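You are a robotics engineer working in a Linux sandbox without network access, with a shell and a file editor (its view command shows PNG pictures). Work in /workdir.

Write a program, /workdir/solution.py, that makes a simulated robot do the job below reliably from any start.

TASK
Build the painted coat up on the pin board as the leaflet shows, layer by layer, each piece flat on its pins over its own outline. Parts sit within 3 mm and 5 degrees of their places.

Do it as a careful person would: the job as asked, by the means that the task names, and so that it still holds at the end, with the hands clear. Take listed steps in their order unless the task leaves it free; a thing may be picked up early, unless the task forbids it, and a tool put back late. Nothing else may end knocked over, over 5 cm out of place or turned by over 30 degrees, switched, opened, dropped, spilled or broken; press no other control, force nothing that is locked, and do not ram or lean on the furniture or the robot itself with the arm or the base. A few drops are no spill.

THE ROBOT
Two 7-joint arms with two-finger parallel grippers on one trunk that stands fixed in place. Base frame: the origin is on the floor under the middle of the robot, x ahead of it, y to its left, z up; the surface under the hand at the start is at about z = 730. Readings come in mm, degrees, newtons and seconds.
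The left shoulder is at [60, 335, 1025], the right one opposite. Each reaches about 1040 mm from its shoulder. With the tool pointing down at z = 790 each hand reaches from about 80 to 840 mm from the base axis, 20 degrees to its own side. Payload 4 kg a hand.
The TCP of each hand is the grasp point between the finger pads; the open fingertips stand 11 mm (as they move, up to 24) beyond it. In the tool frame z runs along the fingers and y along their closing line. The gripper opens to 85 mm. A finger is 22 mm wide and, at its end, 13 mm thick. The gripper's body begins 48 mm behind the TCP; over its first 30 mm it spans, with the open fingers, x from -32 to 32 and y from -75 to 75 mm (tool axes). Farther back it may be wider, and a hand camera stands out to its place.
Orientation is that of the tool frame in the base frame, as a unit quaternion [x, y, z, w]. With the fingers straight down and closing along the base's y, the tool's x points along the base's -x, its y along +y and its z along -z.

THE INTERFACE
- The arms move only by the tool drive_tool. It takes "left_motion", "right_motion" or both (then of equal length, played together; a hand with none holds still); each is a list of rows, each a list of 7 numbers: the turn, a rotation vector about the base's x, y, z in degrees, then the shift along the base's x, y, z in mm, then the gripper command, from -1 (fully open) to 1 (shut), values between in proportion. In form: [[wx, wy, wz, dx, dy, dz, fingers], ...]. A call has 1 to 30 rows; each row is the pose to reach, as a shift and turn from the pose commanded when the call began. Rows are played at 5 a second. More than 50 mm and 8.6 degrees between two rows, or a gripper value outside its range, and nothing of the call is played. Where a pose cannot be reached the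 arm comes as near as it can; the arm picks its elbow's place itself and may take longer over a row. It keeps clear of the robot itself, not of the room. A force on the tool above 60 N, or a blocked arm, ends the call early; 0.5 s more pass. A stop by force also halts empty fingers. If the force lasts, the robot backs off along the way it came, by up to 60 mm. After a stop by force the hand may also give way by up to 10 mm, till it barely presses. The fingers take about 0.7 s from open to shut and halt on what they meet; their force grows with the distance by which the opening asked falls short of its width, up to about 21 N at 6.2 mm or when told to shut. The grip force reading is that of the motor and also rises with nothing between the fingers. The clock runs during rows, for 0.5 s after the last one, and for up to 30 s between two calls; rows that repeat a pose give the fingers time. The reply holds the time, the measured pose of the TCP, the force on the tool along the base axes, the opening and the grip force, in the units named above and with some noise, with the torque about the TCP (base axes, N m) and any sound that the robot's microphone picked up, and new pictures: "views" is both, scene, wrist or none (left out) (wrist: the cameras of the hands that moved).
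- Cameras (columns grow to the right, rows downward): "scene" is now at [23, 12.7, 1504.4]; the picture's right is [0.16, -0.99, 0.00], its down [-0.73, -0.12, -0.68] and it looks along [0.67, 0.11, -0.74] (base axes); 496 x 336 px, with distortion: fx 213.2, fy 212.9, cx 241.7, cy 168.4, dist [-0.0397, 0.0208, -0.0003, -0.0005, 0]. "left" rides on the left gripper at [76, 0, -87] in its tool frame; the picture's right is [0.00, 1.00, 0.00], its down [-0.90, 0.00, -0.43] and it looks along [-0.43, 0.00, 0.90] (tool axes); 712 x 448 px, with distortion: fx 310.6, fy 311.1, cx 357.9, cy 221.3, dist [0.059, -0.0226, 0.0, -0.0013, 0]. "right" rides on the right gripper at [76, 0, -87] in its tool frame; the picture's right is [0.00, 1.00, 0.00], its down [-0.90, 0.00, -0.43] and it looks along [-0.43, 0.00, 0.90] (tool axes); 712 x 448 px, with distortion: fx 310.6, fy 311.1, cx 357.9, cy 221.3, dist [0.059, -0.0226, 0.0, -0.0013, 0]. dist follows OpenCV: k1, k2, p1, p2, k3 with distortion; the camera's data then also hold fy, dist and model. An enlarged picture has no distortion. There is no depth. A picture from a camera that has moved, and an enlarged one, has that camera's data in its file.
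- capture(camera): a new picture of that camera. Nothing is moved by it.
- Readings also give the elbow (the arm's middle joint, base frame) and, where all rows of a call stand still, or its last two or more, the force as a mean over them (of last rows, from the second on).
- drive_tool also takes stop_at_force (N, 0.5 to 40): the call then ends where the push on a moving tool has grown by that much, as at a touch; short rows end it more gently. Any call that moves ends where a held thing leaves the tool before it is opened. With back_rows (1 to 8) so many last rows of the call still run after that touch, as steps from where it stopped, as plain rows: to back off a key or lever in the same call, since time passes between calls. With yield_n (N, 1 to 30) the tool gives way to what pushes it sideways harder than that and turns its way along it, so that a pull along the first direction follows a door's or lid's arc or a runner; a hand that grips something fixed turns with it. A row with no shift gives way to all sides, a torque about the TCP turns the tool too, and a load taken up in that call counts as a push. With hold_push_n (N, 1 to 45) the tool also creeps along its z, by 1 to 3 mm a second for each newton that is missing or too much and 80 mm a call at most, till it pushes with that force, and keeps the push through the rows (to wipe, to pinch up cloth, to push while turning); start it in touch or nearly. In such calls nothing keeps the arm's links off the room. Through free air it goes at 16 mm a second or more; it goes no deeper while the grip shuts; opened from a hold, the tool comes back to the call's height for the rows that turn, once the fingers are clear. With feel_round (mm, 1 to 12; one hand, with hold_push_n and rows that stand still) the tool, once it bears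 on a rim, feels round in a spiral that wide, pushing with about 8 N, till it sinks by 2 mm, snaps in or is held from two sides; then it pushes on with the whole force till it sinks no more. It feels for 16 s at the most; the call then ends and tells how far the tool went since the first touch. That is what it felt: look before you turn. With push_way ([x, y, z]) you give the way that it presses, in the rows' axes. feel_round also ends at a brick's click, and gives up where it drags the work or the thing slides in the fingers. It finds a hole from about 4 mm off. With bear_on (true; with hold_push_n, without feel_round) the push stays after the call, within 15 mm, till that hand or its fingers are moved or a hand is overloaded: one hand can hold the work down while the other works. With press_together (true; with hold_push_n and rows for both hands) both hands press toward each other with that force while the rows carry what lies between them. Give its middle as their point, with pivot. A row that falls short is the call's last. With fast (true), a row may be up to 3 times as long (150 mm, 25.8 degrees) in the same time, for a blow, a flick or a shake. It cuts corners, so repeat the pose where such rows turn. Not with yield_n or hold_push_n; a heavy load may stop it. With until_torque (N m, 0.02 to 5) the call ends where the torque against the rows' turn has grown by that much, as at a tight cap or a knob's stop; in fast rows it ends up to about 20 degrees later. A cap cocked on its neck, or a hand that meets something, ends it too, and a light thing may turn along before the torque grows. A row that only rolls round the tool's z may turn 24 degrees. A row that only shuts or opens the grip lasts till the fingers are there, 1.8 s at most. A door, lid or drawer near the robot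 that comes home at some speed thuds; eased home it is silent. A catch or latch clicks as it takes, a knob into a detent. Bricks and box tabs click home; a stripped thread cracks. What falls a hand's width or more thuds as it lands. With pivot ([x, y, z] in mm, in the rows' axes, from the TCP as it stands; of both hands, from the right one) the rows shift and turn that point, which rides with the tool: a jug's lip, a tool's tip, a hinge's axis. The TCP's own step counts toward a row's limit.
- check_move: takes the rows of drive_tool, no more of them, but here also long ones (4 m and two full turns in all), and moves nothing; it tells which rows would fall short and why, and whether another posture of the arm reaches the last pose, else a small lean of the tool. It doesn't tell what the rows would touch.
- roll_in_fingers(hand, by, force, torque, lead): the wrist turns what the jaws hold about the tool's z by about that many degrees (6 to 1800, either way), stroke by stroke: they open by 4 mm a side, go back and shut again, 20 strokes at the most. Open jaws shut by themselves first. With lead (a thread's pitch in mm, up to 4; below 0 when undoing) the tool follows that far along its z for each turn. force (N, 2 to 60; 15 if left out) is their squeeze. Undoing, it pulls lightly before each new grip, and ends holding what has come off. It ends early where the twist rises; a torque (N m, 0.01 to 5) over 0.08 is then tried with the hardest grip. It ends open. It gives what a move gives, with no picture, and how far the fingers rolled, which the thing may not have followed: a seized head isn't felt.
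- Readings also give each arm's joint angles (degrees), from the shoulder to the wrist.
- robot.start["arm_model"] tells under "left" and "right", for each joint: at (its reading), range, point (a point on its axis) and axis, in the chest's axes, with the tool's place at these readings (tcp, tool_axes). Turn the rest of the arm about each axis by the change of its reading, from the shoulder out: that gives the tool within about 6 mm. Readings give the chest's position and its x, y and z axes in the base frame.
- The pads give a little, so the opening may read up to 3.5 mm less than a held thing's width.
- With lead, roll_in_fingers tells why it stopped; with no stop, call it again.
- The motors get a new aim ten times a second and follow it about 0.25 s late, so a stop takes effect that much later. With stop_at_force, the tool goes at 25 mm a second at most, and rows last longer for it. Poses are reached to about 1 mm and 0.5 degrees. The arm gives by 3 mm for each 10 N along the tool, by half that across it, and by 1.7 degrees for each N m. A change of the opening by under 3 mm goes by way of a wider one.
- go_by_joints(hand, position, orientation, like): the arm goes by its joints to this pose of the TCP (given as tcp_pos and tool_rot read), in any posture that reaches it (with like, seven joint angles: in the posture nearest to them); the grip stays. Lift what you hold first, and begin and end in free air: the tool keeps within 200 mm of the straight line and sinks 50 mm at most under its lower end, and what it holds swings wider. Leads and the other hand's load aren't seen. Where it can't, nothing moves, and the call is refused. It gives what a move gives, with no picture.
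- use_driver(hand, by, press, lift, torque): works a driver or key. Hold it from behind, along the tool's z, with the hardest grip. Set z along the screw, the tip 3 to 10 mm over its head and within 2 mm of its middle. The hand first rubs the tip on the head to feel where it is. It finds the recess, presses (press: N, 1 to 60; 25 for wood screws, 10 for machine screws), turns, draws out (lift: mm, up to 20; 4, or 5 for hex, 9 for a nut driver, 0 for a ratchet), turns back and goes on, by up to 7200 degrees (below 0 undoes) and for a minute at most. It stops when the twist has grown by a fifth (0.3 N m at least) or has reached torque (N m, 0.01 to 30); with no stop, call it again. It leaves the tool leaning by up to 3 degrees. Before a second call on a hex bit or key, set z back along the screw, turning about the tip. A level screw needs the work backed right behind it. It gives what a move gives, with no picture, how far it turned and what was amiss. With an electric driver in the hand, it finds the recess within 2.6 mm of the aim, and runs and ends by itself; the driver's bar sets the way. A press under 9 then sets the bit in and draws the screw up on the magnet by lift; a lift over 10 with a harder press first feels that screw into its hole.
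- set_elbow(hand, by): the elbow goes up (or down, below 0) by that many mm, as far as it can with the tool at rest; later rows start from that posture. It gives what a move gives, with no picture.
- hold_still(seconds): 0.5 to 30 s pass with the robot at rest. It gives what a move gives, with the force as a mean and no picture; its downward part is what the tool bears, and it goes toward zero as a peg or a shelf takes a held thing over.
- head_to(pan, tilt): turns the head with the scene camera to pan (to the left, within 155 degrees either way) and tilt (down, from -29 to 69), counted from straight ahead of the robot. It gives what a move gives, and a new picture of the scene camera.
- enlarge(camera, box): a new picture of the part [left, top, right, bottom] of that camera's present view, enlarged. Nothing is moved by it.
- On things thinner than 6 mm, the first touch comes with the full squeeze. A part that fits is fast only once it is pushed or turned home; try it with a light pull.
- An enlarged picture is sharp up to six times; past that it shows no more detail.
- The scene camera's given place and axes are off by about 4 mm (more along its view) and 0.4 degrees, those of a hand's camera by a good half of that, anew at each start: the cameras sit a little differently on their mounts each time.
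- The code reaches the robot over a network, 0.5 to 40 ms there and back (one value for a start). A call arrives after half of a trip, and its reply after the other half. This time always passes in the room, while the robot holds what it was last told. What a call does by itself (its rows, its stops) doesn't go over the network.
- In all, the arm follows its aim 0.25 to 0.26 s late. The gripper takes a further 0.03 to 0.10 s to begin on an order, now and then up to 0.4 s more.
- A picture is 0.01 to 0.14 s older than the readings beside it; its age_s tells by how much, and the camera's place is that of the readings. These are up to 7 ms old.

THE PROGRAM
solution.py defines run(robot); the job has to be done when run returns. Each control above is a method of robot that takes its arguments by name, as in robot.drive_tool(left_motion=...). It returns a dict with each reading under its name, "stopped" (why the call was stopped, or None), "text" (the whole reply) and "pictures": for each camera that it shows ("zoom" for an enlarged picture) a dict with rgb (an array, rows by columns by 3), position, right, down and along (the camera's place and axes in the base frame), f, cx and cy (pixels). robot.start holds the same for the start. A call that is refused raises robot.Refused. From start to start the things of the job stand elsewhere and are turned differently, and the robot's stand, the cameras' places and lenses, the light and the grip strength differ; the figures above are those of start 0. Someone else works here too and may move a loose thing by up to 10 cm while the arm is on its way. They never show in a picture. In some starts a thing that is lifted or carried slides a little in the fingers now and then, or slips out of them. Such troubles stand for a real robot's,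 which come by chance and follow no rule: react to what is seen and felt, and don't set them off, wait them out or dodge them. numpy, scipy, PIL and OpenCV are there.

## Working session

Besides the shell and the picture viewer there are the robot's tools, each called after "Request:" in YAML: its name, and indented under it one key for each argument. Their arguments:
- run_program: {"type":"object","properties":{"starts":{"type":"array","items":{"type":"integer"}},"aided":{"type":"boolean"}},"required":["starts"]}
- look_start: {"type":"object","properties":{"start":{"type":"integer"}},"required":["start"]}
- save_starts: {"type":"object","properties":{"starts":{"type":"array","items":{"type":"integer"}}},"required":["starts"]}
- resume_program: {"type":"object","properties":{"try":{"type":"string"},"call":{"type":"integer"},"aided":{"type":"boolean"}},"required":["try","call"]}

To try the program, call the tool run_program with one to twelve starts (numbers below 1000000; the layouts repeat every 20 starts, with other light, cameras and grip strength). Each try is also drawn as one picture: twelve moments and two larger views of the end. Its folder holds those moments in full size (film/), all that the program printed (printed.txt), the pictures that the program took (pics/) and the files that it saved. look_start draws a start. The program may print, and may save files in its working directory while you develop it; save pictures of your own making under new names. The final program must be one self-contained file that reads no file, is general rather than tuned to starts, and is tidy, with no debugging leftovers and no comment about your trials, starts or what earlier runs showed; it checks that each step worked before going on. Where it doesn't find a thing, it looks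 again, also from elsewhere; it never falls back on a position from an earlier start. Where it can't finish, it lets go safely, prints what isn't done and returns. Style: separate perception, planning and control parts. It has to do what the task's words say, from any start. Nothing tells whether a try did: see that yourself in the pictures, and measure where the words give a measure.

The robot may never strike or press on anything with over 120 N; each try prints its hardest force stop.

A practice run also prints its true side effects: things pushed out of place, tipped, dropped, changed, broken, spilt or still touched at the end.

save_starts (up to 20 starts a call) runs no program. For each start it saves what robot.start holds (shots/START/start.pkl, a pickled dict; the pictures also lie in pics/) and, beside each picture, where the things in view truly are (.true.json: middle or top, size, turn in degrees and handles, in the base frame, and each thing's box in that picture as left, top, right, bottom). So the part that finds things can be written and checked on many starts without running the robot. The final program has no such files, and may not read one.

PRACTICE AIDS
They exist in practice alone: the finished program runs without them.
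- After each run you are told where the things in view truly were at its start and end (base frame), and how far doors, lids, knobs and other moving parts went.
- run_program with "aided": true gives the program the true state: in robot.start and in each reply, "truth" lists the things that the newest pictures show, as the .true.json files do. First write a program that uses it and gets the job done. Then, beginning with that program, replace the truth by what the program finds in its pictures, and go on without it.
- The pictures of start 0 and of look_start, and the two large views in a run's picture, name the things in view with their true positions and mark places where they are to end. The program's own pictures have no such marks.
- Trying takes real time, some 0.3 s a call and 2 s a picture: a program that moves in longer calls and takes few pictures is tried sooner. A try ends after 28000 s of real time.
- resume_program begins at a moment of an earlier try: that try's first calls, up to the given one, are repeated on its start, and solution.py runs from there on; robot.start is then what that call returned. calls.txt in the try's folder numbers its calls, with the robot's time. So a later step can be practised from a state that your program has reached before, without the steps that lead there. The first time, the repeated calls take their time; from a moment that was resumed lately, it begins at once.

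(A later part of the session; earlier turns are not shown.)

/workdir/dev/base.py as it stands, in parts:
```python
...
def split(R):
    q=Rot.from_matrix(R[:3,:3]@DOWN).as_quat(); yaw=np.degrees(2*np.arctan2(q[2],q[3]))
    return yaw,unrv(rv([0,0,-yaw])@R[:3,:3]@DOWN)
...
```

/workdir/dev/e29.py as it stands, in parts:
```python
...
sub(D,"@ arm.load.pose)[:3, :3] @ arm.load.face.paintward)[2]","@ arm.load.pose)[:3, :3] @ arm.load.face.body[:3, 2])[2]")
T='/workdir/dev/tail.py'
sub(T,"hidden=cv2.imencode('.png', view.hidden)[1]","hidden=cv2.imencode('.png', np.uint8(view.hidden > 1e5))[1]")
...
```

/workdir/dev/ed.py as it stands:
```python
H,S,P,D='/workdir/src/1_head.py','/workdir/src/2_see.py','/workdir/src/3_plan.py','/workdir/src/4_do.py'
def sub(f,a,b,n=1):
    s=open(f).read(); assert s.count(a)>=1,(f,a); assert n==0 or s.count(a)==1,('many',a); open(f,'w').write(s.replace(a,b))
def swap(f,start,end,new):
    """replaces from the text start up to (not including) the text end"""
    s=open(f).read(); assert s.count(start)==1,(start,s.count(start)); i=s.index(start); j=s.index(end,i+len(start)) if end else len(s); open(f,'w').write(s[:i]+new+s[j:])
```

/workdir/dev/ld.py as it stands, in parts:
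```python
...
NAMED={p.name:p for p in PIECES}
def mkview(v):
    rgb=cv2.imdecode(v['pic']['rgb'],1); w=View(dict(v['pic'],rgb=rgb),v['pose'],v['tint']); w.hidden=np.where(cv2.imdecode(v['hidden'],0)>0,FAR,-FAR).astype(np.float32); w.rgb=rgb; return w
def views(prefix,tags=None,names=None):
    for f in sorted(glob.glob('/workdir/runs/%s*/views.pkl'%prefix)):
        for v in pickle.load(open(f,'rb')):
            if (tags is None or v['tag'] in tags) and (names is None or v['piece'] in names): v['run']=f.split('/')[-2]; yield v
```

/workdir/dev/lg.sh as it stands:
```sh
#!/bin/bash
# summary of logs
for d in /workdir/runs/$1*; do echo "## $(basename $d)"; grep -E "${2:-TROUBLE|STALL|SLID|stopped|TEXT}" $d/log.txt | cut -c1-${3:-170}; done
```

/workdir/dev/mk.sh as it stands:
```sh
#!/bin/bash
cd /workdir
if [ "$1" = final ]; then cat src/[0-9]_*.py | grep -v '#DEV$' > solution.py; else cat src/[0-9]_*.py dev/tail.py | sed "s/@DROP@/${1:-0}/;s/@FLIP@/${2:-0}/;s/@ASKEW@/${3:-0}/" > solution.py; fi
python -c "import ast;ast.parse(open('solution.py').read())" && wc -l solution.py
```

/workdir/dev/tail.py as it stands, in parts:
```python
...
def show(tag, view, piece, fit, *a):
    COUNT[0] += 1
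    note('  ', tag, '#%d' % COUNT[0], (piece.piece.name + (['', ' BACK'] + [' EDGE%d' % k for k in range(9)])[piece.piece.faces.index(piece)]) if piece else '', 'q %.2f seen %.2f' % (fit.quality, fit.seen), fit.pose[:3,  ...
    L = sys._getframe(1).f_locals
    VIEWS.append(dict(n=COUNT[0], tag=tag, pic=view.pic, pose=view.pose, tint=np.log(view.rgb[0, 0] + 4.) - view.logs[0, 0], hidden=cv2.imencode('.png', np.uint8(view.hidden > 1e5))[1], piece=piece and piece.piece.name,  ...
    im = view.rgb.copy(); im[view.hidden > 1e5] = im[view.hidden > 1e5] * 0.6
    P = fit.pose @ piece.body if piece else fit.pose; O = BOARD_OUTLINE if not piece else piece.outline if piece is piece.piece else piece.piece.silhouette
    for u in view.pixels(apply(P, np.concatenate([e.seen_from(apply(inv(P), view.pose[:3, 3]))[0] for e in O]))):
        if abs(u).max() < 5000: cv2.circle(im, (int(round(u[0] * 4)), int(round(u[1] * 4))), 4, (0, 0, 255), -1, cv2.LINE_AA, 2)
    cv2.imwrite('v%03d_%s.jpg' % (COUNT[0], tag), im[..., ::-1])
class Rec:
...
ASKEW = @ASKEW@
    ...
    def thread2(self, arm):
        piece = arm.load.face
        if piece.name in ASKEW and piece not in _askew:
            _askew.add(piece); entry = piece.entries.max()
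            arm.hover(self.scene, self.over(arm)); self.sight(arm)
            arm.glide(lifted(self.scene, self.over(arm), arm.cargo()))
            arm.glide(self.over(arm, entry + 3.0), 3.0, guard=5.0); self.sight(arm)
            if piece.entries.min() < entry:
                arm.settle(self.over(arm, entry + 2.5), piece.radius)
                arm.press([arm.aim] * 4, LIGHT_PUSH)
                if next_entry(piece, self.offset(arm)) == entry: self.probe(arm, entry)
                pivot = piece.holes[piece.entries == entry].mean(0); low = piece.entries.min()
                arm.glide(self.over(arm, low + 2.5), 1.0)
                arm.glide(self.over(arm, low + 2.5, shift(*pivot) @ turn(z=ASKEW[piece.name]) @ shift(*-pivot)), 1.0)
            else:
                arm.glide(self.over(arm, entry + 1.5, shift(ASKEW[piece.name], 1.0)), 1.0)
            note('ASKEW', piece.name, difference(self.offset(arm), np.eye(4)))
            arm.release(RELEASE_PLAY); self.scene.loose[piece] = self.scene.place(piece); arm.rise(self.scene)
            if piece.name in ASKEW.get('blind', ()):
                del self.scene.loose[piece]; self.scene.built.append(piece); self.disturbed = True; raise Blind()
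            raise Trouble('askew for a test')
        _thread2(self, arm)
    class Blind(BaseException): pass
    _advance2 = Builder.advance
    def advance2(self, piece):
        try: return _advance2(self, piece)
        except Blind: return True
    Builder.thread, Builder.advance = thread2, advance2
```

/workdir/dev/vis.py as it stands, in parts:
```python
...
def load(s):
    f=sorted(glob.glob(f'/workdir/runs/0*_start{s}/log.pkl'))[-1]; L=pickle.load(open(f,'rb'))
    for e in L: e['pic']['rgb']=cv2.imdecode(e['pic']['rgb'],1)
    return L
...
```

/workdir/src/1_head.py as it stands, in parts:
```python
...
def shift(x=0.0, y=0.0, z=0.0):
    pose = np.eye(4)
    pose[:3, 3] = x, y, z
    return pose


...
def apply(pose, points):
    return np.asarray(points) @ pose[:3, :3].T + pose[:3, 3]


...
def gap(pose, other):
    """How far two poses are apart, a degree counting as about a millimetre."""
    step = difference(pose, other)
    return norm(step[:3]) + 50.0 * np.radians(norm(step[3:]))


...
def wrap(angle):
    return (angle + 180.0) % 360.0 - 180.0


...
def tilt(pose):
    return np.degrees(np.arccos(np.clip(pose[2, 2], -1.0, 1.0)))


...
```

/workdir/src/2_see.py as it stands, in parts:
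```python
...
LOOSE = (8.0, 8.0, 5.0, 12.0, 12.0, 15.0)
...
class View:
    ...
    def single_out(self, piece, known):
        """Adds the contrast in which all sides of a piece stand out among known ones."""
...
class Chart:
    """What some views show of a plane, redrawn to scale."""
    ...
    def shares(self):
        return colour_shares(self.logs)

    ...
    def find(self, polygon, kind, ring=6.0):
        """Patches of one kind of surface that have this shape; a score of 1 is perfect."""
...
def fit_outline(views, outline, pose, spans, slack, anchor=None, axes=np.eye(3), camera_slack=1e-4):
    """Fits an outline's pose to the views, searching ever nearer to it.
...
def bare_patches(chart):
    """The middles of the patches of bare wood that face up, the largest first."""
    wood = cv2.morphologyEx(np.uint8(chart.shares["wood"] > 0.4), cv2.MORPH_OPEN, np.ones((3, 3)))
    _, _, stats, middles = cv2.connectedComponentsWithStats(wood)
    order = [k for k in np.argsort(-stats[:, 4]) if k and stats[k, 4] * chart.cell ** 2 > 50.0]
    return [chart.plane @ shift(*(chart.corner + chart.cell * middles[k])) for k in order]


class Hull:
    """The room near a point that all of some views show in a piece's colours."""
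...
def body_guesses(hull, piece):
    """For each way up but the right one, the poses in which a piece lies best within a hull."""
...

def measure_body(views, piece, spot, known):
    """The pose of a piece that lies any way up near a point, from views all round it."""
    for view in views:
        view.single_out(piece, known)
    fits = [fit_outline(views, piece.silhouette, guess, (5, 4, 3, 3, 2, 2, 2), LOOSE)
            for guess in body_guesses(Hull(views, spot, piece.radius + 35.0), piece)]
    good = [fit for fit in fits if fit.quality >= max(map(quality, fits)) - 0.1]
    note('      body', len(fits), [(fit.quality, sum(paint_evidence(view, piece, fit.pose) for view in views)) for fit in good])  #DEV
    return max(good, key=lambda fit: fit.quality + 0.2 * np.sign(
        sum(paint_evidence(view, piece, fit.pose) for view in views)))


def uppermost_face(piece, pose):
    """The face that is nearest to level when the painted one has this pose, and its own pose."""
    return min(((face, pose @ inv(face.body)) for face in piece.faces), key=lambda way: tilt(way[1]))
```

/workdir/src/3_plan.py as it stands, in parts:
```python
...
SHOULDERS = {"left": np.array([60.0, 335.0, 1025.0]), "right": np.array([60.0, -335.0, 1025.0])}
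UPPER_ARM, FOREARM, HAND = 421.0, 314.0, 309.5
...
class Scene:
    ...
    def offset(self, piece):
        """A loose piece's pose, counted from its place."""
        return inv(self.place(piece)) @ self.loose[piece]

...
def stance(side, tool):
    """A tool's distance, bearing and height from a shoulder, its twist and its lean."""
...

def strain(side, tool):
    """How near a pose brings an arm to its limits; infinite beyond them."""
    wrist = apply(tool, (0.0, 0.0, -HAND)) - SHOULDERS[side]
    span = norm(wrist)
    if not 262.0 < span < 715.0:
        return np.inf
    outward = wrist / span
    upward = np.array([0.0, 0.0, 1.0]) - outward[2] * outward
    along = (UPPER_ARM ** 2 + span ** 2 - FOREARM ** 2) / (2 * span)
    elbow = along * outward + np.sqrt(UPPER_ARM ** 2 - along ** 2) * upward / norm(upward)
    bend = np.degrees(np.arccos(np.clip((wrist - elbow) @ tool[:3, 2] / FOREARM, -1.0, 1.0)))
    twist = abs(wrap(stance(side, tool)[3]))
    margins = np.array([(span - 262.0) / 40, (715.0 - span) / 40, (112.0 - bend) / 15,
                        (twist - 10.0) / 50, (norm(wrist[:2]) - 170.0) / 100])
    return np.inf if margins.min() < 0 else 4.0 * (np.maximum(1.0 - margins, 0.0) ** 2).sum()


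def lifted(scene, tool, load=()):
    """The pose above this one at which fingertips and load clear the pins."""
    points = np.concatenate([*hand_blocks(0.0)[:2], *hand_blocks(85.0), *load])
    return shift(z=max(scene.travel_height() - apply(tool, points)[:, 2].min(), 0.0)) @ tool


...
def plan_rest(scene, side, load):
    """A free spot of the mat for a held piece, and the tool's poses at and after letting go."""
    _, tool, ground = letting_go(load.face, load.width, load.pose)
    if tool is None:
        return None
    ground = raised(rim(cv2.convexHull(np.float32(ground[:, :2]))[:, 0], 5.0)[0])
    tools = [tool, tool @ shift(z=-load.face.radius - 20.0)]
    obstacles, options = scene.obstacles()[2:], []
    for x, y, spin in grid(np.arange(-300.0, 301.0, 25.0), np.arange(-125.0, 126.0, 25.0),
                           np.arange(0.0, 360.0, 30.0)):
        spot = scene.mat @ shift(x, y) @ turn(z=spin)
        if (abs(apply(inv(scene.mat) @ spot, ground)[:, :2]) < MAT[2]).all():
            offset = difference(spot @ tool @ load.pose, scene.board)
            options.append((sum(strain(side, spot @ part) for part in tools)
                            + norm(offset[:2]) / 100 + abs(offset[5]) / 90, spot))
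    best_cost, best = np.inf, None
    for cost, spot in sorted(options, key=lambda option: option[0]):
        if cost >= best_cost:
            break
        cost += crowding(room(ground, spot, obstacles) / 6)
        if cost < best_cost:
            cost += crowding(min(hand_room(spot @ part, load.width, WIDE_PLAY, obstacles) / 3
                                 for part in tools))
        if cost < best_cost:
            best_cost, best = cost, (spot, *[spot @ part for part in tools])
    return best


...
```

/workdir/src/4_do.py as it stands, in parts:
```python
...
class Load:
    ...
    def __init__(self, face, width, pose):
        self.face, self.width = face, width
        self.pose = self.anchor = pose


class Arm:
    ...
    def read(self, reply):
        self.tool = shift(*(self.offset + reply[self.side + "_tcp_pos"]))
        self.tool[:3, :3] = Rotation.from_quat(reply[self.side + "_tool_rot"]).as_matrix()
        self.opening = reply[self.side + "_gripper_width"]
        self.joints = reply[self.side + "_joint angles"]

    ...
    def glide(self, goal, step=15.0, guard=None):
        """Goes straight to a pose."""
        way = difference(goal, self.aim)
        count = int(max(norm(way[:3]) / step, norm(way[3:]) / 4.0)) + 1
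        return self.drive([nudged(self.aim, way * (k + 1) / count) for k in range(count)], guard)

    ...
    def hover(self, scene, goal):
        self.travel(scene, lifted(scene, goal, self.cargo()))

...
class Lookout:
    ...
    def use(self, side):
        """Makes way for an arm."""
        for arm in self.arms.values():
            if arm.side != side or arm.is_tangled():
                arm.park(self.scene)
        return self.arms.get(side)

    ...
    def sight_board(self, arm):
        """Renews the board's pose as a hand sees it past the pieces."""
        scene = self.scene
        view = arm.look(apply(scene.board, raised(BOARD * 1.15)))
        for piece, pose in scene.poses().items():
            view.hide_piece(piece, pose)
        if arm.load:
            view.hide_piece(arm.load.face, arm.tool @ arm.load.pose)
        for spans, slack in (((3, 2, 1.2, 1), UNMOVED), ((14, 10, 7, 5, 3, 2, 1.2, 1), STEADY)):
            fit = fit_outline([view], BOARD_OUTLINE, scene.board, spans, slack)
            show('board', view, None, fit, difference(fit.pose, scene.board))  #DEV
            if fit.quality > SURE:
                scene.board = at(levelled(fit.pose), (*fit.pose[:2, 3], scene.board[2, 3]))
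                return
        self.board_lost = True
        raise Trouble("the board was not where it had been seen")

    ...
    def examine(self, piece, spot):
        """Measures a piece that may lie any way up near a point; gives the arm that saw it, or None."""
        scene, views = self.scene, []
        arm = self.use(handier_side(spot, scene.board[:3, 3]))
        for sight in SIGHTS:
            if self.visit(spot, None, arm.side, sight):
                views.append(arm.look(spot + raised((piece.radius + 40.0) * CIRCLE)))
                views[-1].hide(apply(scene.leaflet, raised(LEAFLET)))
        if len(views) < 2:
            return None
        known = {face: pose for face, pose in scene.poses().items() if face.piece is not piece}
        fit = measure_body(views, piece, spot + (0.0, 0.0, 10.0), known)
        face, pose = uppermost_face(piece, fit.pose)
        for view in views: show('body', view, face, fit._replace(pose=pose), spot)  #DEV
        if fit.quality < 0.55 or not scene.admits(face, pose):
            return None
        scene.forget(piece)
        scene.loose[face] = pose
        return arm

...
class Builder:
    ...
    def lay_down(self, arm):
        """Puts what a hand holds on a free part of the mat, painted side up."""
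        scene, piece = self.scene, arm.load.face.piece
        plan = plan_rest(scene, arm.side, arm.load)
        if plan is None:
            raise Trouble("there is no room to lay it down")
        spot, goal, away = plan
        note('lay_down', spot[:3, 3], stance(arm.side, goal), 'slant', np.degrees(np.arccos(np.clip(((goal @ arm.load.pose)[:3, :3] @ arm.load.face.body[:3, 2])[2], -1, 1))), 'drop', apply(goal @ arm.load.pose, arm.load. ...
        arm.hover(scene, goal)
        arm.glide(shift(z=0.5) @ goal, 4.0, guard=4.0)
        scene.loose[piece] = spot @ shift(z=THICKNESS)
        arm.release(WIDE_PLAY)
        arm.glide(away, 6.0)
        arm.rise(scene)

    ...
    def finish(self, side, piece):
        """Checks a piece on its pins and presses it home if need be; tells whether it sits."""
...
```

```bash
cd /workdir && cat > dev/e31.py <<'EOF'
from ed import *
swap(P,"def strain(side, tool):","def lifted(",'''def strain(side, tool):
    """How near a pose brings an arm, with its elbow up, to its limits; infinite beyond them."""
    wrist = apply(tool, (0.0, 0.0, -HAND)) - SHOULDERS[side]
    span = norm(wrist)
    if not 262.0 < span < 715.0:
        return np.inf
    outward = wrist / span
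    upward = np.array([0.0, 0.0, 1.0]) - outward[2] * outward
    along = (UPPER_ARM ** 2 + span ** 2 - FOREARM ** 2) / (2 * span)
    elbow = along * outward + np.sqrt(UPPER_ARM ** 2 - along ** 2) * upward / norm(upward)
    x, y, z = (wrist - elbow) @ tool[:3, :3]  # the forearm in the tool's axes
    bend, twist = np.degrees(np.arctan2(np.hypot(x, y), z)), stance(side, tool)[3] - 180.0
    roll = twist + wrap(np.degrees(np.arctan2(y, x)) - twist)
    crossing = -tool[1, 3] * np.sign(SHOULDERS[side][1])
    margins = np.array([(span - 262.0) / 40, (715.0 - span) / 40, (112.0 - bend) / 15,
                        (bend - 8.0) / 20, (170.0 - max(abs(twist), abs(roll))) / 50,
                        (norm(wrist[:2]) - 170.0) / 100, (330.0 - crossing) / 100])
    return np.inf if margins.min() < 0 else 4.0 * (np.maximum(1.0 - margins, 0.0) ** 2).sum()


''')
sub(P,"""            options.append((sum(strain(side, spot @ part) for part in tools)
                            + norm(offset[:2]) / 100 + abs(offset[5]) / 90, spot))
""","""            options.append((sum(strain(side, spot @ part) for part in tools)
                            + norm(offset[:2]) / 100 + abs(offset[5]) / 90
                            + 4.0 * sum(gap(spot @ tool, goal) < 120.0 for goal in load.tried), spot))
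""")
sub(D,"""        self.pose = self.anchor = pose
""","""        self.pose = self.anchor = pose
        self.tried = []  # tool poses at which it was to be laid down
""")
sub(D,"""        arm.hover(scene, goal)
        arm.glide(shift(z=0.5) @ goal, 4.0, guard=4.0)
""","""        arm.load.tried.append(goal)
        arm.hover(scene, goal)
        arm.glide(shift(z=0.5) @ goal, 4.0, guard=4.0)
""")
sub(D,"""            if arm.load:
                self.lay_down(arm)
""","""            if arm.load:
                self.lay_down(self.lookout.use(arm.side))
""")
swap(S,"def measure_body(","    good = [",'''def measure_body(views, piece, spot, known):
    """The pose of a piece that lies any way up near a point, from views all round it."""
    for view in views:
        view.single_out(piece, known)
    back, reach = piece.faces[1], piece.radius + 35.0
    flat = Chart(views, shift(*spot), (2 * reach,) * 2, 1.5).find(back.polygon, "wood")[:2]
    guesses = [*body_guesses(Hull(views, spot + (0.0, 0.0, 10.0), reach), piece),
               *(match.pose @ back.body for match in flat)]
    fits = [fit_outline(views, piece.silhouette, guess, (5, 4, 3, 3, 2, 2, 2), LOOSE)
            for guess in guesses]
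''')
sub(D,"fit = measure_body(views, piece, spot + (0.0, 0.0, 10.0), known)","fit = measure_body(views, piece, spot, known)")
sub(S,"""    wood = cv2.morphologyEx(np.uint8(chart.shares["wood"] > 0.4), cv2.MORPH_OPEN, np.ones((3, 3)))
""","""    wood = cv2.morphologyEx(np.uint8(chart.shares["wood"] > 0.4), cv2.MORPH_OPEN, np.ones((3, 3)))
    wood = cv2.morphologyEx(wood, cv2.MORPH_CLOSE, np.ones((7, 7)))
""")
EOF
cd dev && python e31.py && cat > t42.py <<'EOF'
from ld import *
import re
rows=pickle.load(open('joints.pkl','rb'))
o=[]
for side,T,J,E,short,run in rows:
    wrist = apply(T, (0.0, 0.0, -HAND)) - SHOULDERS[side]; span=norm(wrist)
    outward = wrist / span; upward = np.array([0.0, 0.0, 1.0]) - outward[2] * outward
    along = (UPPER_ARM ** 2 + span ** 2 - FOREARM ** 2) / (2 * span)
    elbow = along * outward + np.sqrt(UPPER_ARM ** 2 - along ** 2) * upward / norm(upward)
    x, y, z = (wrist - elbow) @ T[:3, :3]; twist=stance(side, T)[3] - 180.0
    o.append([twist,np.degrees(np.arctan2(y,x)),J[6]*(1 if side=='left' else -1),*stance(side,T)[4:],strain(side,T),short])
o=np.array(o); print(o[::70].round(0)); print(o[o[:,-1]>0][:4].round(0)); print('inf',np.isinf(o[:,5]).sum())
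EOF
python t42.py
```

```text
[[-169. -169.  162.    0.   -0.    4.    0.]
 [ -90.  -89.   88.    0.   -0.    0.    0.]
 [ -52.  -52.   84.   -0.    0.    0.    0.]
 [  19.   20.   23.    0.   -0.    0.    0.]
 [   0.    0.    8.   -0.    0.    0.    0.]
 [   0.    0.   12.   -0.    0.    0.    0.]
 [  26.   24.    5.   -1.  -12.    0.    0.]
 [  19.   20.   -0.    0.   -0.    0.    0.]
 [  13.  -12.   31.   -6.    3.    2.    0.]
 [ -39.  -17.   10.   30.   37.    0.    0.]
 [  91.   90.  -82.   -0.   -0.    0.    0.]
 [ 111.  111.  -72.   -0.   -0.    0.    0.]
 [  56.  129.  -63.   20.  -14.    0.    0.]
 [ -50. -178.  176.  -39.  -35.   inf    0.]
 [ -87.  -87.   93.    0.   -0.    0.    0.]
 [ -28.  -27.   43.    1.    5.    0.    0.]
 [-122.  -17.   15.   41.  -25.    0.    0.]
 [ 126.  128.  -85.    1.    1.    0.    0.]
 [ 143.  140.  -88.   -1.   -1.    1.    0.]
 [  74.  161.  -90.   62.  -18.    3.    0.]
 [ -40.  -40.   65.    0.    0.    0.    0.]]
[[ -35.  -93.   95.  -31.  -34.   inf    1.]
 [ -52. -179.  176.  -34.  -34.   inf    1.]
 [ -52. -179.  176.  -35.  -34.   inf    1.]
 [ -52. -178.  176.  -36.  -34.   inf    1.]]
inf 50
```

```bash
cd /workdir/dev && cat > t43.py <<'EOF'
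from ld import *
import re
for run in ('029_start20','029_start23','029_start29','029_start32'):
    spots={}
    for l in open('/workdir/runs/%s/log.txt'%run):
        m=re.match(r'\[(\d+)\]\s+body #(\d+) .*tilt \S+ \[(.*)\]',l)
        if m: spots[int(m[2])]=(int(m[1]),np.array(m[3].split(),float),l)
    G=defaultdict(list)
    for v in views(run,['body']): G[spots[v['n']][0]].append(v)
    for k,vs in list(G.items())[:9]:
        spot=spots[vs[0]['n']][1]
        if spot[2]>752: continue
        p=NAMED[vs[0]['piece']]; t=time.time()
        fit=measure_body([mkview(v) for v in vs],p,spot,{}); f,P=uppermost_face(p,fit.pose)
        print(run,k,p.name,spot,'was %.2f'%vs[0]['q'],'now %.2f'%fit.quality,p.faces.index(f),P[:3,3],'tilt %.1f'%tilt(P),round(time.time()-t),flush=True)
EOF
python t43.py
```

```text
029_start20 65 left sleeve [ 468.83 -165.77  746.21] was 0.21 now 0.80 1 [ 479.38 -180.47  746.5 ] tilt 0.9 8
029_start20 97 left sleeve [ 479.93 -180.27  746.21] was 0.21 now 0.83 1 [ 479.31 -180.44  746.79] tilt 0.3 9
029_start20 134 left sleeve [ 500.7  -196.89  746.21] was 0.17 now 0.82 1 [ 479.18 -180.32  746.7 ] tilt 1.1 8
029_start20 148 left sleeve [ 517.36 -220.79  746.21] was 0.15 now 0.84 1 [ 478.9  -180.38  746.56] tilt 2.6 9
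029_start23 62 left sleeve [ 483.95 -194.45  746.74] was 0.17 now 0.79 1 [ 508.17 -207.48  746.41] tilt 2.5 9
029_start23 71 left sleeve [ 454.9  -186.5   746.74] was 0.19 now 0.82 1 [ 508.39 -207.35  746.57] tilt 2.0 10
029_start23 101 left sleeve [ 508.98 -207.32  746.74] was 0.23 now 0.84 1 [ 507.99 -207.19  746.28] tilt 1.8 8
029_start23 130 left sleeve [ 559.83 -225.57  746.74] was 0.26 now 0.82 1 [ 507.8  -207.52  746.22] tilt 2.3 6
029_start23 144 left sleeve [ 535.12 -217.63  746.74] was 0.23 now 0.86 1 [ 508.05 -207.19  746.47] tilt 1.8 6
029_start29 189 bodice [376.09 255.36 747.27] was 0.20 now 0.86 1 [400.28 236.01 747.72] tilt 1.4 7
029_start29 224 bodice [396.51 235.71 747.27] was 0.85 now 0.85 1 [400.14 236.01 747.35] tilt 1.0 5
029_start29 413 brown skirt panel [317.44 236.26 747.27] was 0.82 now 0.84 1 [335.46 267.67 747.71] tilt 3.0 7
029_start29 536 belt [384.61 -52.56 747.27] was 0.67 now 0.77 1 [366.92 -44.55 747.81] tilt 3.0 8
029_start32 89 left sleeve [574.89 221.77 745.52] was 0.50 now 0.85 1 [580.11 214.1  745.75] tilt 0.7 8
029_start32 107 left sleeve [598.58 159.62 745.52] was 0.82 now 0.82 1 [579.8  214.53 746.02] tilt 0.8 5
029_start32 295 bodice [494.66 122.12 745.51] was 0.90 now 0.90 1 [502.98 145.57 746.  ] tilt 0.4 6
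029_start32 602 belt [465.67 105.52 745.51] was 0.94 now 0.94 1 [466.13 105.65 746.03] tilt 0.5 8
```

```bash
cd /workdir && sed -n '/ASKEW right sleeve/,/===== look-over/p' runs/029_start32/log.txt | grep -v "steadied\|marks\|sink" | cut -c1-170; python - <<'EOF'
s=open('/workdir/dev/tail.py').read()
s=s.replace("""                del self.scene.loose[piece]; self.scene.built.append(piece); self.disturbed = True; raise Blind()
""","""                del self.scene.loose[piece]; self.scene.built.append(piece); self.disturbed = False; raise Blind()
            if piece.name in ASKEW.get('silent', ()): raise Silent()
""").replace("    class Blind(BaseException): pass\n","    class Blind(BaseException): pass\n    class Silent(BaseException): pass\n").replace("        except Blind: return True\n","        except Blind: return True\n        except Silent: return self.finish(None, piece)\n")
open('/workdir/dev/tail.py','w').write(s)
EOF
dev/mk.sh 0 "('right sleeve','belt')" "{'left sleeve':3.0,'bodice':3.0,'chestnut skirt panel':3.0,'brown skirt panel':2.0,'collar':2.5,'belt ties':2.5,'blind':('brown skirt panel',),'silent':('left sleeve','bodice','collar','chestnut skirt panel','belt ties')}"
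```

```text
[169] ASKEW right sleeve [ 3.62  1.03 11.8  -0.04  0.01  0.16]
[171] TROUBLE right sleeve askew for a test 
[171] ===== right sleeve 1
[175] look_over {'collar': 0.89, 'brown skirt panel': 0.88, 'right sleeve': 0.77}
[176]       brushwork 0 [  0.     0.     0.     0.     0.   -95.18]
[176]    measure #44 right sleeve q 0.12 seen 0.91 [457.33 114.26 745.51] tilt 0.0
[177]    measure #45 right sleeve q 0.87 seen 1.00 [497.46 -57.72 763.47] tilt 22.2
[177] drag right [  0. -12.   0.   0.   0.   0.]
[182] ===== right sleeve 2
[185] look_over {'brown skirt panel': 0.89, 'collar': 0.89, 'bodice': 0.41}
[186]    measure #46 right sleeve q 0.89 seen 1.00 [499.06 -61.62 764.68] tilt 25.7
[187]    measure #47 brown skirt panel q 0.89 seen 0.99 [ 452.18 -156.2   745.51] tilt 0.0
[187] drag right [-8.49 -8.49  0.    0.    0.    0.  ]
[192] ===== right sleeve 3
[195] look_over {'bodice': 0.9, 'right sleeve': 0.78, 'belt': 0.76, 'brown skirt panel': 0.76}
[196]       brushwork 0 [  0.     0.     0.     0.     0.   -95.21]
[196]    measure #48 right sleeve q 0.12 seen 0.92 [442.51 113.91 745.51] tilt 0.0
[197]    measure #49 right sleeve q 0.85 seen 1.00 [496.29 -65.68 764.68] tilt 5.2
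[197] grasp right 45.95 5.0 2.01 [480.34  33.24 782.65 151.3    0.83   5.12] [482.85  34.21 772.34 144.42   0.     0.  ]
[199]    measure #50 right sleeve q 0.90 seen 0.89 [495.86 -65.53 764.55] tilt 5.6
[200]    settle [-0.01 -0.41  0.53  0.   -0.38 -0.25] 0
[201]    at grasp [-0.21 -0.61 -0.67 -0.11  0.08  0.21] 55.8
[202]    gripped 45.95 45.7
[203]    in_hand #51 right sleeve q 0.84 seen 0.71 [495.54 -65.3  764.57] tilt 5.7 [-0.33  0.24  0.03  0.    0.04 -0.42] 45.7 
[206]    in_hand #52 right sleeve q 0.81 seen 0.70 [494.34 -61.84 811.88] tilt 0.5 [-0.4  -0.13  0.   -0.04 -0.02  0.01] 45.7 
[207]    board #53  q 0.98 seen 0.19 [480.07 -19.97 748.47] tilt 0.0 [ 0.46 -0.78 -0.04 -0.01  0.   -0.1 ]
[210]    in_hand #54 right sleeve q 0.85 seen 0.70 [496.72 -60.75 771.56] tilt 0.2 [ 0.44 -0.14  0.    0.   -0.   -0.01] 45.7 
[211]    board #55  q 0.91 seen 0.23 [479.69 -19.84 748.48] tilt 0.0 [-0.38  0.12 -0.03 -0.01  0.   -0.06]
[212]    settle [-0.24 -0.5  -0.09 -0.23  0.23 -0.04] 1
[212]    ready 11.0 0.74
[215]    DOWN right sleeve 0 [-0.26  0.1  -1.15  0.23  0.11  0.04]
[219]    board #56  q 0.87 seen 0.54 [480.45 -20.1  748.42] tilt 0.0 [ 0.76 -0.26 -0.1   0.   -0.01  0.04]
[220]       pinned right sleeve 0.9 1.0 [-0.2  -0.04 -1.81 -0.24 -0.01  0.04] free 0.91 [-0.39 -0.09 -1.01  0.5   0.12  0.18]
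[220]       pinned right sleeve 0.9 1.0 [-0.2  -0.04 -1.81 -0.24 -0.01  0.04] free 0.91 [-0.39 -0.09 -1.01  0.5   0.12  0.18]
[220]    placed #57 right sleeve q 0.90 seen 1.00 [41.23 15.93  7.19] tilt 0.2 [-0.2  -0.04 -1.81 -0.24 -0.01  0.04] 2.12
[220] ===== look-over 0
2311 solution.py
```

Request:
run_program:
  starts: [29,20,23]
  aided: true

```text
start 29: the program ran to its end; ended at 1330 s after 611 calls; force stops 0; side effects: none; picture: runs/030_start29/film.png
truly, at the start (base frame, mm): left olive sleeve middle [331.0, 455.0, 740.0], turned -54.0 degrees; right olive sleeve middle [370.0, 307.0, 742.0], turned -90.0 degrees; olive underlayer middle [370.0, 221.0, 742.0], turned -90.0 degrees; chestnut checked skirt panel middle [330.0, -55.0, 742.0], turned -90.0 degrees; brown checked skirt panel middle [330.0, -132.0, 742.0], turned -90.0 degrees; chestnut bodice middle [545.0, -182.0, 742.0], turned 16.0 degrees; violet collar middle [504.0, -87.0, 742.0], turned -114.0 degrees; cream belt ties middle [462.0, -324.0, 734.0], turned -155.0 degrees; cream belt middle [353.0, -264.0, 742.0], turned -35.0 degrees; coat leaflet middle [709.0, 165.0, 863.0], turned -98.0 degrees; pin board middle [380.0, 80.0, 763.0], turned -90.0 degrees; coat work mat middle [390.0, 80.0, 734.0], turned -90.0 degrees
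truly, at the end (base frame, mm): left olive sleeve middle [401.0, 124.0, 754.0], turned -90.0 degrees; right olive sleeve middle [401.0, 37.0, 754.0], turned -90.0 degrees; olive underlayer middle [383.0, 83.0, 763.0], turned -90.0 degrees; chestnut checked skirt panel middle [346.0, 105.0, 772.0], turned -90.0 degrees; brown checked skirt panel middle [346.0, 60.0, 772.0], turned -90.0 degrees; chestnut bodice middle [420.0, 83.0, 772.0], turned -90.0 degrees; violet collar middle [467.0, 73.0, 772.0], turned -90.0 degrees; cream belt ties middle [353.0, 92.0, 781.0], turned -88.0 degrees; cream belt middle [405.0, 82.0, 781.0], turned -90.0 degrees
right sleeve: flipped for a test
underlayer: a finger met something beside it
collar: it was not seen on its pins
belt: flipped for a test
The coat is built.
calls 611 pictures 195 cpu 296 t [1330.1]

start 20: the program ran to its end; ended at 1180 s after 519 calls; force stops 0; side effects: none; picture: runs/030_start20/film.png
truly, at the start (base frame, mm): left olive sleeve middle [457.0, 379.0, 742.0], turned -45.0 degrees; right olive sleeve middle [520.0, 257.0, 742.0], turned -90.0 degrees; olive underlayer middle [520.0, 171.0, 742.0], turned -90.0 degrees; chestnut checked skirt panel middle [525.0, -90.0, 742.0], turned -91.0 degrees; brown checked skirt panel middle [624.0, -335.0, 741.0], turned 160.0 degrees; chestnut bodice middle [435.0, -359.0, 734.0], turned 162.0 degrees; violet collar middle [383.0, 17.0, 742.0], turned 77.0 degrees; cream belt ties middle [647.0, -103.0, 742.0], turned -40.0 degrees; cream belt middle [693.0, -181.0, 742.0], turned -86.0 degrees; pin board middle [530.0, 30.0, 763.0], turned -90.0 degrees; coat work mat middle [540.0, 30.0, 734.0], turned -90.0 degrees
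truly, at the end (base frame, mm): left olive sleeve middle [552.0, 73.0, 754.0], turned -90.0 degrees; right olive sleeve middle [551.0, -13.0, 754.0], turned -90.0 degrees; olive underlayer middle [534.0, 32.0, 763.0], turned -90.0 degrees; chestnut checked skirt panel middle [497.0, 55.0, 772.0], turned -90.0 degrees; brown checked skirt panel middle [497.0, 9.0, 772.0], turned -90.0 degrees; chestnut bodice middle [571.0, 32.0, 772.0], turned -90.0 degrees; violet collar middle [617.0, 22.0, 772.0], turned -90.0 degrees; cream belt ties middle [504.0, 43.0, 781.0], turned -88.0 degrees; cream belt middle [555.0, 31.0, 781.0], turned -90.0 degrees
right sleeve: flipped for a test
belt: flipped for a test
The coat is built.
calls 519 pictures 161 cpu 229 t [1179.5]

start 23: the program ran to its end; ended at 1115 s after 519 calls; force stops 0; side effects: none; picture: runs/030_start23/film.png
truly, at the start (base frame, mm): left olive sleeve middle [549.0, 335.0, 742.0], turned 35.0 degrees; right olive sleeve middle [570.0, 207.0, 742.0], turned -90.0 degrees; olive underlayer middle [639.0, 136.0, 742.0], turned 89.0 degrees; chestnut checked skirt panel middle [530.0, -155.0, 742.0], turned -90.0 degrees; brown checked skirt panel middle [461.0, -336.0, 742.0], turned -14.0 degrees; chestnut bodice middle [689.0, -349.0, 742.0], turned 162.0 degrees; violet collar middle [703.0, -265.0, 742.0], turned -19.0 degrees; cream belt ties middle [557.0, -391.0, 740.0], turned 14.0 degrees; cream belt middle [739.0, -141.0, 742.0], turned 102.0 degrees; pin board middle [580.0, -20.0, 763.0], turned -90.0 degrees; coat work mat middle [590.0, -20.0, 734.0], turned -90.0 degrees
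truly, at the end (base frame, mm): left olive sleeve middle [602.0, 23.0, 754.0], turned -90.0 degrees; right olive sleeve middle [602.0, -63.0, 754.0], turned -90.0 degrees; olive underlayer middle [584.0, -19.0, 763.0], turned -90.0 degrees; chestnut checked skirt panel middle [547.0, 4.0, 772.0], turned -90.0 degrees; brown checked skirt panel middle [547.0, -41.0, 772.0], turned -90.0 degrees; chestnut bodice middle [621.0, -19.0, 772.0], turned -90.0 degrees; violet collar middle [668.0, -28.0, 772.0], turned -90.0 degrees; cream belt ties middle [554.0, -7.0, 781.0], turned -90.0 degrees; cream belt middle [605.0, -19.0, 781.0], turned -90.0 degrees
right sleeve: flipped for a test
chestnut skirt panel: the fingers missed it
belt: flipped for a test
The coat is built.
calls 519 pictures 163 cpu 237 t [1115.5]
```

```bash
cd /workdir && dev/lg.sh 030 "=====|ASKEW|pressed|slide|TROUBLE|drag|stopped|lay_down|TEXT|untangled" 130 | awk '!/slide/ || NR%3==0' | head -190
```

```text
## 030_start20
[0] ===== board 0
[28] ===== left sleeve 0
[50] ASKEW left sleeve [ 3.13  1.28 12.15 -0.14 -0.23  0.15]
[67]    pressed 7.94
[71] ===== right sleeve 0
[87] lay_down [ 441.58 -145.8   738.06] [411.65  30.82 794.83 119.29  41.94  23.46] slant 80.0 drop -0.0
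[92] TROUBLE right sleeve flipped for a test 
[92] ===== right sleeve 1
[117] lay_down [490.82 254.3  738.07] [746.96  51.58 819.7  128.53 -37.56 -29.53] slant 80.0 drop 0.0
[122] ===== right sleeve 2
[157] ===== underlayer 0
[191] ===== bodice 0
[211] ASKEW bodice [ 3.1   0.51 13.04  0.18 -0.05  0.05]
[230]    pressed 1.64
[236] ===== collar 0
[256] ASKEW collar [ 1.75 -0.32 13.58  0.49 -0.32  0.02]
[261] ===== chestnut skirt panel 0
[291] ASKEW chestnut skirt panel [ 2.74 -0.9  13.21 -0.02  0.11  3.04]
[310]       slide [-0.08 -0.14  2.54  0.    0.16  0.05]
[312]    pressed -0.26
[317] ===== brown skirt panel 0
[349] ASKEW brown skirt panel [ 2.53  0.84 13.68 -0.08 -0.07  1.88]
[351] ===== belt 0
[361] lay_down [514.78 156.48 738.07] [665.79  48.15 782.12 101.69 -56.86 -11.81] slant 70.0 drop 0.0
[366] TROUBLE belt flipped for a test 
[366] ===== belt 1
[390] lay_down [489.78 156.54 738.07] [652.29  49.3  764.67 100.54 -63.98 -12.04] slant 70.0 drop 0.01
[396] ===== belt 2
[429] ===== belt ties 0
[453] ASKEW belt ties [ 2.4   0.11 12.06 -0.31  0.38  0.02]
[473]       slide [-0.06  0.42  6.04  0.    0.11 -0.3 ]
[475]    pressed -0.26
[481] ===== look-over 0
[491] ===== brown skirt panel 0
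[512]    pressed -0.06
[516] ===== hands 0
## 030_start23
[0] ===== board 0
[28] ===== left sleeve 0
[50] ASKEW left sleeve [ 3.31  0.31 13.31  0.1   0.21 -0.14]
[56] ===== right sleeve 0
[71] lay_down [ 640.92 -195.34  736.19] [611.18  16.65 792.73  73.33  46.04 -13.84] slant 80.0 drop -0.0
[76] TROUBLE right sleeve flipped for a test 
[76] ===== right sleeve 1
[108] ===== underlayer 0
[146] ===== bodice 0
[169] ASKEW bodice [ 1.65  0.24 13.01 -0.02  0.06  0.2 ]
[177] ===== collar 0
[201] ASKEW collar [ 2.36  1.11 12.3  -0.05  0.09 -0.13]
[218]       slide [-0.04 -0.24  7.32 -0.    0.16  0.22]
[220]    pressed 1.72
[224] ===== chestnut skirt panel 0
[239] TROUBLE chestnut skirt panel the fingers missed it 
[239] ===== chestnut skirt panel 1
[270] ASKEW chestnut skirt panel [ 2.69 -1.09 12.87  0.09 -0.13  2.82]
[289]    pressed 1.72
[293] ===== brown skirt panel 0
[322] ASKEW brown skirt panel [ 2.17  0.67 13.11 -0.12 -0.12  1.88]
[324] ===== belt 0
[336] lay_down [589.65 130.92 736.2 ] [569.12 -21.71 769.37 291.79 -35.35 -14.05] slant 90.0 drop -0.0
[342] TROUBLE belt flipped for a test 
[342] ===== belt 1
[369] lay_down [539.65 130.85 736.19] [673.35  42.81 766.67 287.27  -4.68  -1.44] slant 50.0 drop -0.0
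[374] ===== belt 2
[397] lay_down [ 714.85 -145.56  736.18] [679.46  15.71 762.87 254.22  62.7  -17.76] slant 70.0 drop 0.39
[402] ===== belt 3
[430] ===== belt ties 0
[450] ASKEW belt ties [ 2.78  1.02 12.47  0.39 -0.12 -0.42]
[470]       slide [-0.72 -1.4  10.08  0.23 -0.34 -0.5 ]
[473]    pressed 0.78
[479] ===== look-over 0
[489] ===== brown skirt panel 0
[511]    pressed 0.68
[517] ===== hands 0
## 030_start29
[0] ===== board 0
[28] ===== left sleeve 0
[52] ASKEW left sleeve [ 3.11  0.85 11.61  0.   -0.08  0.19]
[69]       slide [ 0.41 -0.08  7.89  0.16  0.   -0.22]
[70]    pressed 8.79
[87]       slide [ 0.23  1.44  0.49 -0.33  0.32 -0.05]
[88]    pressed 0.69
[92] ===== right sleeve 0
[104] lay_down [ 415.32 -169.91  737.02] [617.04 -51.77 816.52 261.75  54.51  -7.87] slant 80.0 drop -0.0
[108]    TEXT left hand out of reach, approached as far as the arm can: row 13 (row 13: the arm would meet the other arm; short by
[109] TROUBLE right sleeve flipped for a test 
[109] ===== right sleeve 1
[111]    TEXT left hand out of reach, approached as far as the arm can: row 1 (row 1: the arm would meet the other arm; short by 1
[112]    TEXT left hand out of reach, approached as far as the arm can: row 1 (row 1: the arm would meet the other arm; short by 1
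[113] untangled [-34.2, 15.3, 2.2, 101.4, -0.8, 63.2, 1.7] [379.08 559.52 980.55]
[139] lay_down [ 415.32 -169.91  737.02] [617.42 -51.62 790.71 261.61  54.38  -8.13] slant 80.0 drop -0.0
[141] stopped stopped in row 17 (left hand): the force on the tool changed by as much as was asked; the  [0.1, 0.0, 0.6] [ 442.78 
[143]    TEXT left hand out of reach, approached as far as the arm can: row 14 (row 14: the arm would meet the other arm; short by
[144] ===== right sleeve 2
[146]    TEXT left hand out of reach, approached as far as the arm can: row 1 (row 1: the arm would meet the other arm; short by 1
[147]    TEXT left hand out of reach, approached as far as the arm can: row 1 (row 1: the arm would meet the other arm; short by 1
[148] untangled [-35.8, 15.6, 0.1, 100.9, 0.0, 63.7, 0.9] [379.48 559.42 980.75]
[181] ===== underlayer 0
[189] stopped stopped in row 9 (right hand): the force on the tool changed by as much as was asked; the  [0.3, 0.8, 0.5] [398.2 22
[189] TROUBLE underlayer a finger met something beside it 
[189] ===== underlayer 1
[223] ===== bodice 0
[243] ASKEW bodice [ 2.91  0.67 12.84 -0.11  0.06 -0.19]
[261]       slide [-0.29  0.66  6.09 -0.34 -0.   -0.06]
[264]    pressed 0.69
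[268] ===== collar 0
[289] ASKEW collar [ 1.94  1.62 12.69  0.33 -0.1   0.01]
[304] TROUBLE collar it was not seen on its pins 
[304] ===== collar 1
[330] lay_down [513.02 231.18 737.03] [721.06  51.81 763.17 128.59 -50.88 -40.07] slant 90.0 drop 9.57
[336] ===== collar 2
[358] lay_down [465.34 205.3  737.03] [417.18 -16.65 774.35 226.65 -27.57 -29.02] slant 50.0 drop 2.71
[363] ===== collar 3
[393] ===== chestnut skirt panel 0
[426] ASKEW chestnut skirt panel [ 2.45 -0.93 13.2   0.43  0.07  2.82]
[432] ===== brown skirt panel 0
[466] ASKEW brown skirt panel [ 2.46  0.25 13.61  0.09  0.1   1.93]
[468] ===== belt 0
[483] lay_down [262.15 255.08 737.02] [623.25  70.69 764.11 259.69  64.34 -11.34] slant 70.0 drop 2.73
[489] TROUBLE belt flipped for a test 
[489] ===== belt 1
[513] lay_down [ 514.76 -143.27  737.01] [658.15 -46.94 763.82 257.32  63.31 -14.29] slant 70.0 drop 0.0
[515] stopped stopped in row 17 (left hand): the force on the tool changed by as much as was asked; the  [0.5, 0.4, 0.3] [ 508.68 
[518] ===== belt 2
[546] ===== belt ties 0
[567] ASKEW belt ties [ 2.11  0.96 12.81  0.18 -0.09 -0.04]
[575] ===== look-over 0
[585] ===== brown skirt panel 0
[602]       slide [-0.4   0.67  3.69 -0.35  0.46 -0.01]
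[604]    pressed 0.39
[608] ===== hands 0
```

```bash
cd /workdir && cat > dev/e32.py <<'EOF'
from ed import *
sub(P,"""    crossing = -tool[1, 3] * np.sign(SHOULDERS[side][1])
""","""    crossing = max(-np.sign(SHOULDERS[side][1]) * apply(tool, [(0, 0, 0), (0, 0, -HAND)])[:, 1])
""")
EOF
cd dev && python e32.py; cd ..; cat > dev/x_leaf.py <<'EOF'
import cv2, numpy as np
def run(robot):
    e = robot.head_to(pan=0, tilt=40); p = e['pictures']['scene']
    t = [t for t in e['truth'] if t['name'] == 'coat leaflet'][0]; print(t)
    l, tp, r, b = [int(v) for v in t['box']]
    z = robot.enlarge(camera='scene', box=[l, tp, r, b])['pictures']['zoom']; cv2.imwrite('leaf.png', z['rgb'][..., ::-1])
    for k, box in enumerate([[l, tp, (l + r) // 2 + 4, b], [(l + r) // 2 - 4, tp, r, b]]):
        z = robot.enlarge(camera='scene', box=box)['pictures']['zoom']; cv2.imwrite('leaf%d.png' % k, z['rgb'][..., ::-1])
EOF
find . -iname "*leaf*" | head
```

```text
./dev/x_leaf.py
```

```bash
cd /workdir && cp dev/x_leaf.py solution.py; ls dev/*.png | head -30
```

```text
dev/a.png
dev/b.png
dev/ortho.png
dev/scenes.png
```

Request:
run_program:
  starts: [37]
  aided: true

```text
start 37: the program crashed; ended at 1 s after 1 calls; force stops 0; side effects: none; picture: runs/031_start37/film.png
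truly, at the start (base frame, mm): left olive sleeve middle [402.0, 338.0, 741.0], turned -39.0 degrees; right olive sleeve middle [370.0, 207.0, 742.0], turned -90.0 degrees; olive underlayer middle [370.0, 121.0, 742.0], turned -90.0 degrees; chestnut checked skirt panel middle [429.0, -160.0, 742.0], turned -76.0 degrees; brown checked skirt panel middle [330.0, -232.0, 742.0], turned -90.0 degrees; chestnut bodice middle [419.0, -350.0, 742.0], turned 106.0 degrees; violet collar middle [437.0, -249.0, 742.0], turned 21.0 degrees; cream belt ties middle [242.0, -341.0, 742.0], turned 158.0 degrees; cream belt middle [499.0, -383.0, 737.0], turned 9.0 degrees; pin board middle [380.0, -20.0, 763.0], turned -90.0 degrees; coat work mat middle [390.0, -20.0, 734.0], turned -90.0 degrees; coat leaflet middle [706.0, -105.0, 863.0], turned -97.0 degrees
truly, at the end (base frame, mm): left olive sleeve middle [402.0, 338.0, 741.0], turned -39.0 degrees; right olive sleeve middle [370.0, 207.0, 742.0], turned -90.0 degrees; olive underlayer middle [370.0, 121.0, 742.0], turned -90.0 degrees; chestnut checked skirt panel middle [429.0, -160.0, 742.0], turned -76.0 degrees; brown checked skirt panel middle [330.0, -232.0, 742.0], turned -90.0 degrees; chestnut bodice middle [419.0, -350.0, 742.0], turned 106.0 degrees; violet collar middle [437.0, -249.0, 742.0], turned 21.0 degrees; cream belt ties middle [242.0, -341.0, 742.0], turned 158.0 degrees; cream belt middle [499.0, -383.0, 737.0], turned 9.0 degrees; pin board middle [380.0, -20.0, 763.0], turned -90.0 degrees; coat work mat middle [390.0, -20.0, 734.0], turned -90.0 degrees; coat leaflet middle [706.0, -105.0, 863.0], turned -97.0 degrees
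{'name': 'coat leaflet', 'centre': [706.0, -105.0, 863.0], 'size': [420.0, 193.0, 265.0], 'yaw': -97.0, 'tilt': 0, 'foot_top_z': [730.0, 995.0]}
Traceback (most recent call last):
  File "solution.py", line 5, in run
    l, tp, r, b = [int(v) for v in t['box']]
                                   ~^^^^^^^
KeyError: 'box'
```

```bash
cd /workdir && cat > solution.py <<'EOF'
import cv2, numpy as np
def run(robot):
    e = robot.head_to(pan=-8, tilt=42); p = e['pictures']['scene']
    t = [t for t in e['truth'] if t['name'] == 'coat leaflet'][0]
    d = np.array(t['centre']) - p['position']; z = d @ p['along']
    u, v = p['cx'] + p['f'] * (d @ p['right']) / z, p['cy'] + p['f'] * (d @ p['down']) / z
    box = [int(u - 58), int(v - 40), int(u + 58), int(v + 40)]
    z = robot.enlarge(camera='scene', box=box)['pictures']['zoom']; cv2.imwrite('leaf.png', cv2.resize(z['rgb'][..., ::-1], None, fx=2, fy=2, interpolation=cv2.INTER_CUBIC))
    # a closer look with the right hand
    from scipy.spatial.transform import Rotation as R
    robot.go_by_joints(hand='right', position=[500, -100, 960], orientation=(R.from_euler('y', -80, degrees=True) * R.from_euler('z', 180, degrees=True) * R.from_quat([0, 1, 0, 0])).as_quat().tolist())
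    z = robot.capture(camera='right')['pictures']['right']; cv2.imwrite('leaf2.png', z['rgb'][..., ::-1])
EOF
sed -i '/a closer look/,$d' solution.py
```

```text
(no output)
```

Request:
run_program:
  starts: [37]
  aided: true

```text
start 37: the program ran to its end; ended at 1 s after 2 calls; force stops 0; side effects: none; picture: runs/032_start37/film.png
truly, at the start (base frame, mm): left olive sleeve middle [402.0, 338.0, 741.0], turned -39.0 degrees; right olive sleeve middle [370.0, 207.0, 742.0], turned -90.0 degrees; olive underlayer middle [370.0, 121.0, 742.0], turned -90.0 degrees; chestnut checked skirt panel middle [429.0, -160.0, 742.0], turned -76.0 degrees; brown checked skirt panel middle [330.0, -232.0, 742.0], turned -90.0 degrees; chestnut bodice middle [419.0, -350.0, 742.0], turned 106.0 degrees; violet collar middle [437.0, -249.0, 742.0], turned 21.0 degrees; cream belt ties middle [242.0, -341.0, 742.0], turned 158.0 degrees; cream belt middle [499.0, -383.0, 737.0], turned 9.0 degrees; pin board middle [380.0, -20.0, 763.0], turned -90.0 degrees; coat work mat middle [390.0, -20.0, 734.0], turned -90.0 degrees; coat leaflet middle [706.0, -105.0, 863.0], turned -97.0 degrees
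truly, at the end (base frame, mm): left olive sleeve middle [402.0, 338.0, 741.0], turned -39.0 degrees; right olive sleeve middle [370.0, 207.0, 742.0], turned -90.0 degrees; olive underlayer middle [370.0, 121.0, 742.0], turned -90.0 degrees; chestnut checked skirt panel middle [429.0, -160.0, 742.0], turned -76.0 degrees; brown checked skirt panel middle [330.0, -232.0, 742.0], turned -90.0 degrees; chestnut bodice middle [419.0, -350.0, 742.0], turned 106.0 degrees; violet collar middle [437.0, -249.0, 742.0], turned 21.0 degrees; cream belt ties middle [242.0, -341.0, 742.0], turned 158.0 degrees; cream belt middle [499.0, -383.0, 737.0], turned 9.0 degrees; pin board middle [380.0, -20.0, 763.0], turned -90.0 degrees; coat work mat middle [390.0, -20.0, 734.0], turned -90.0 degrees; coat leaflet middle [706.0, -105.0, 863.0], turned -97.0 degrees
```

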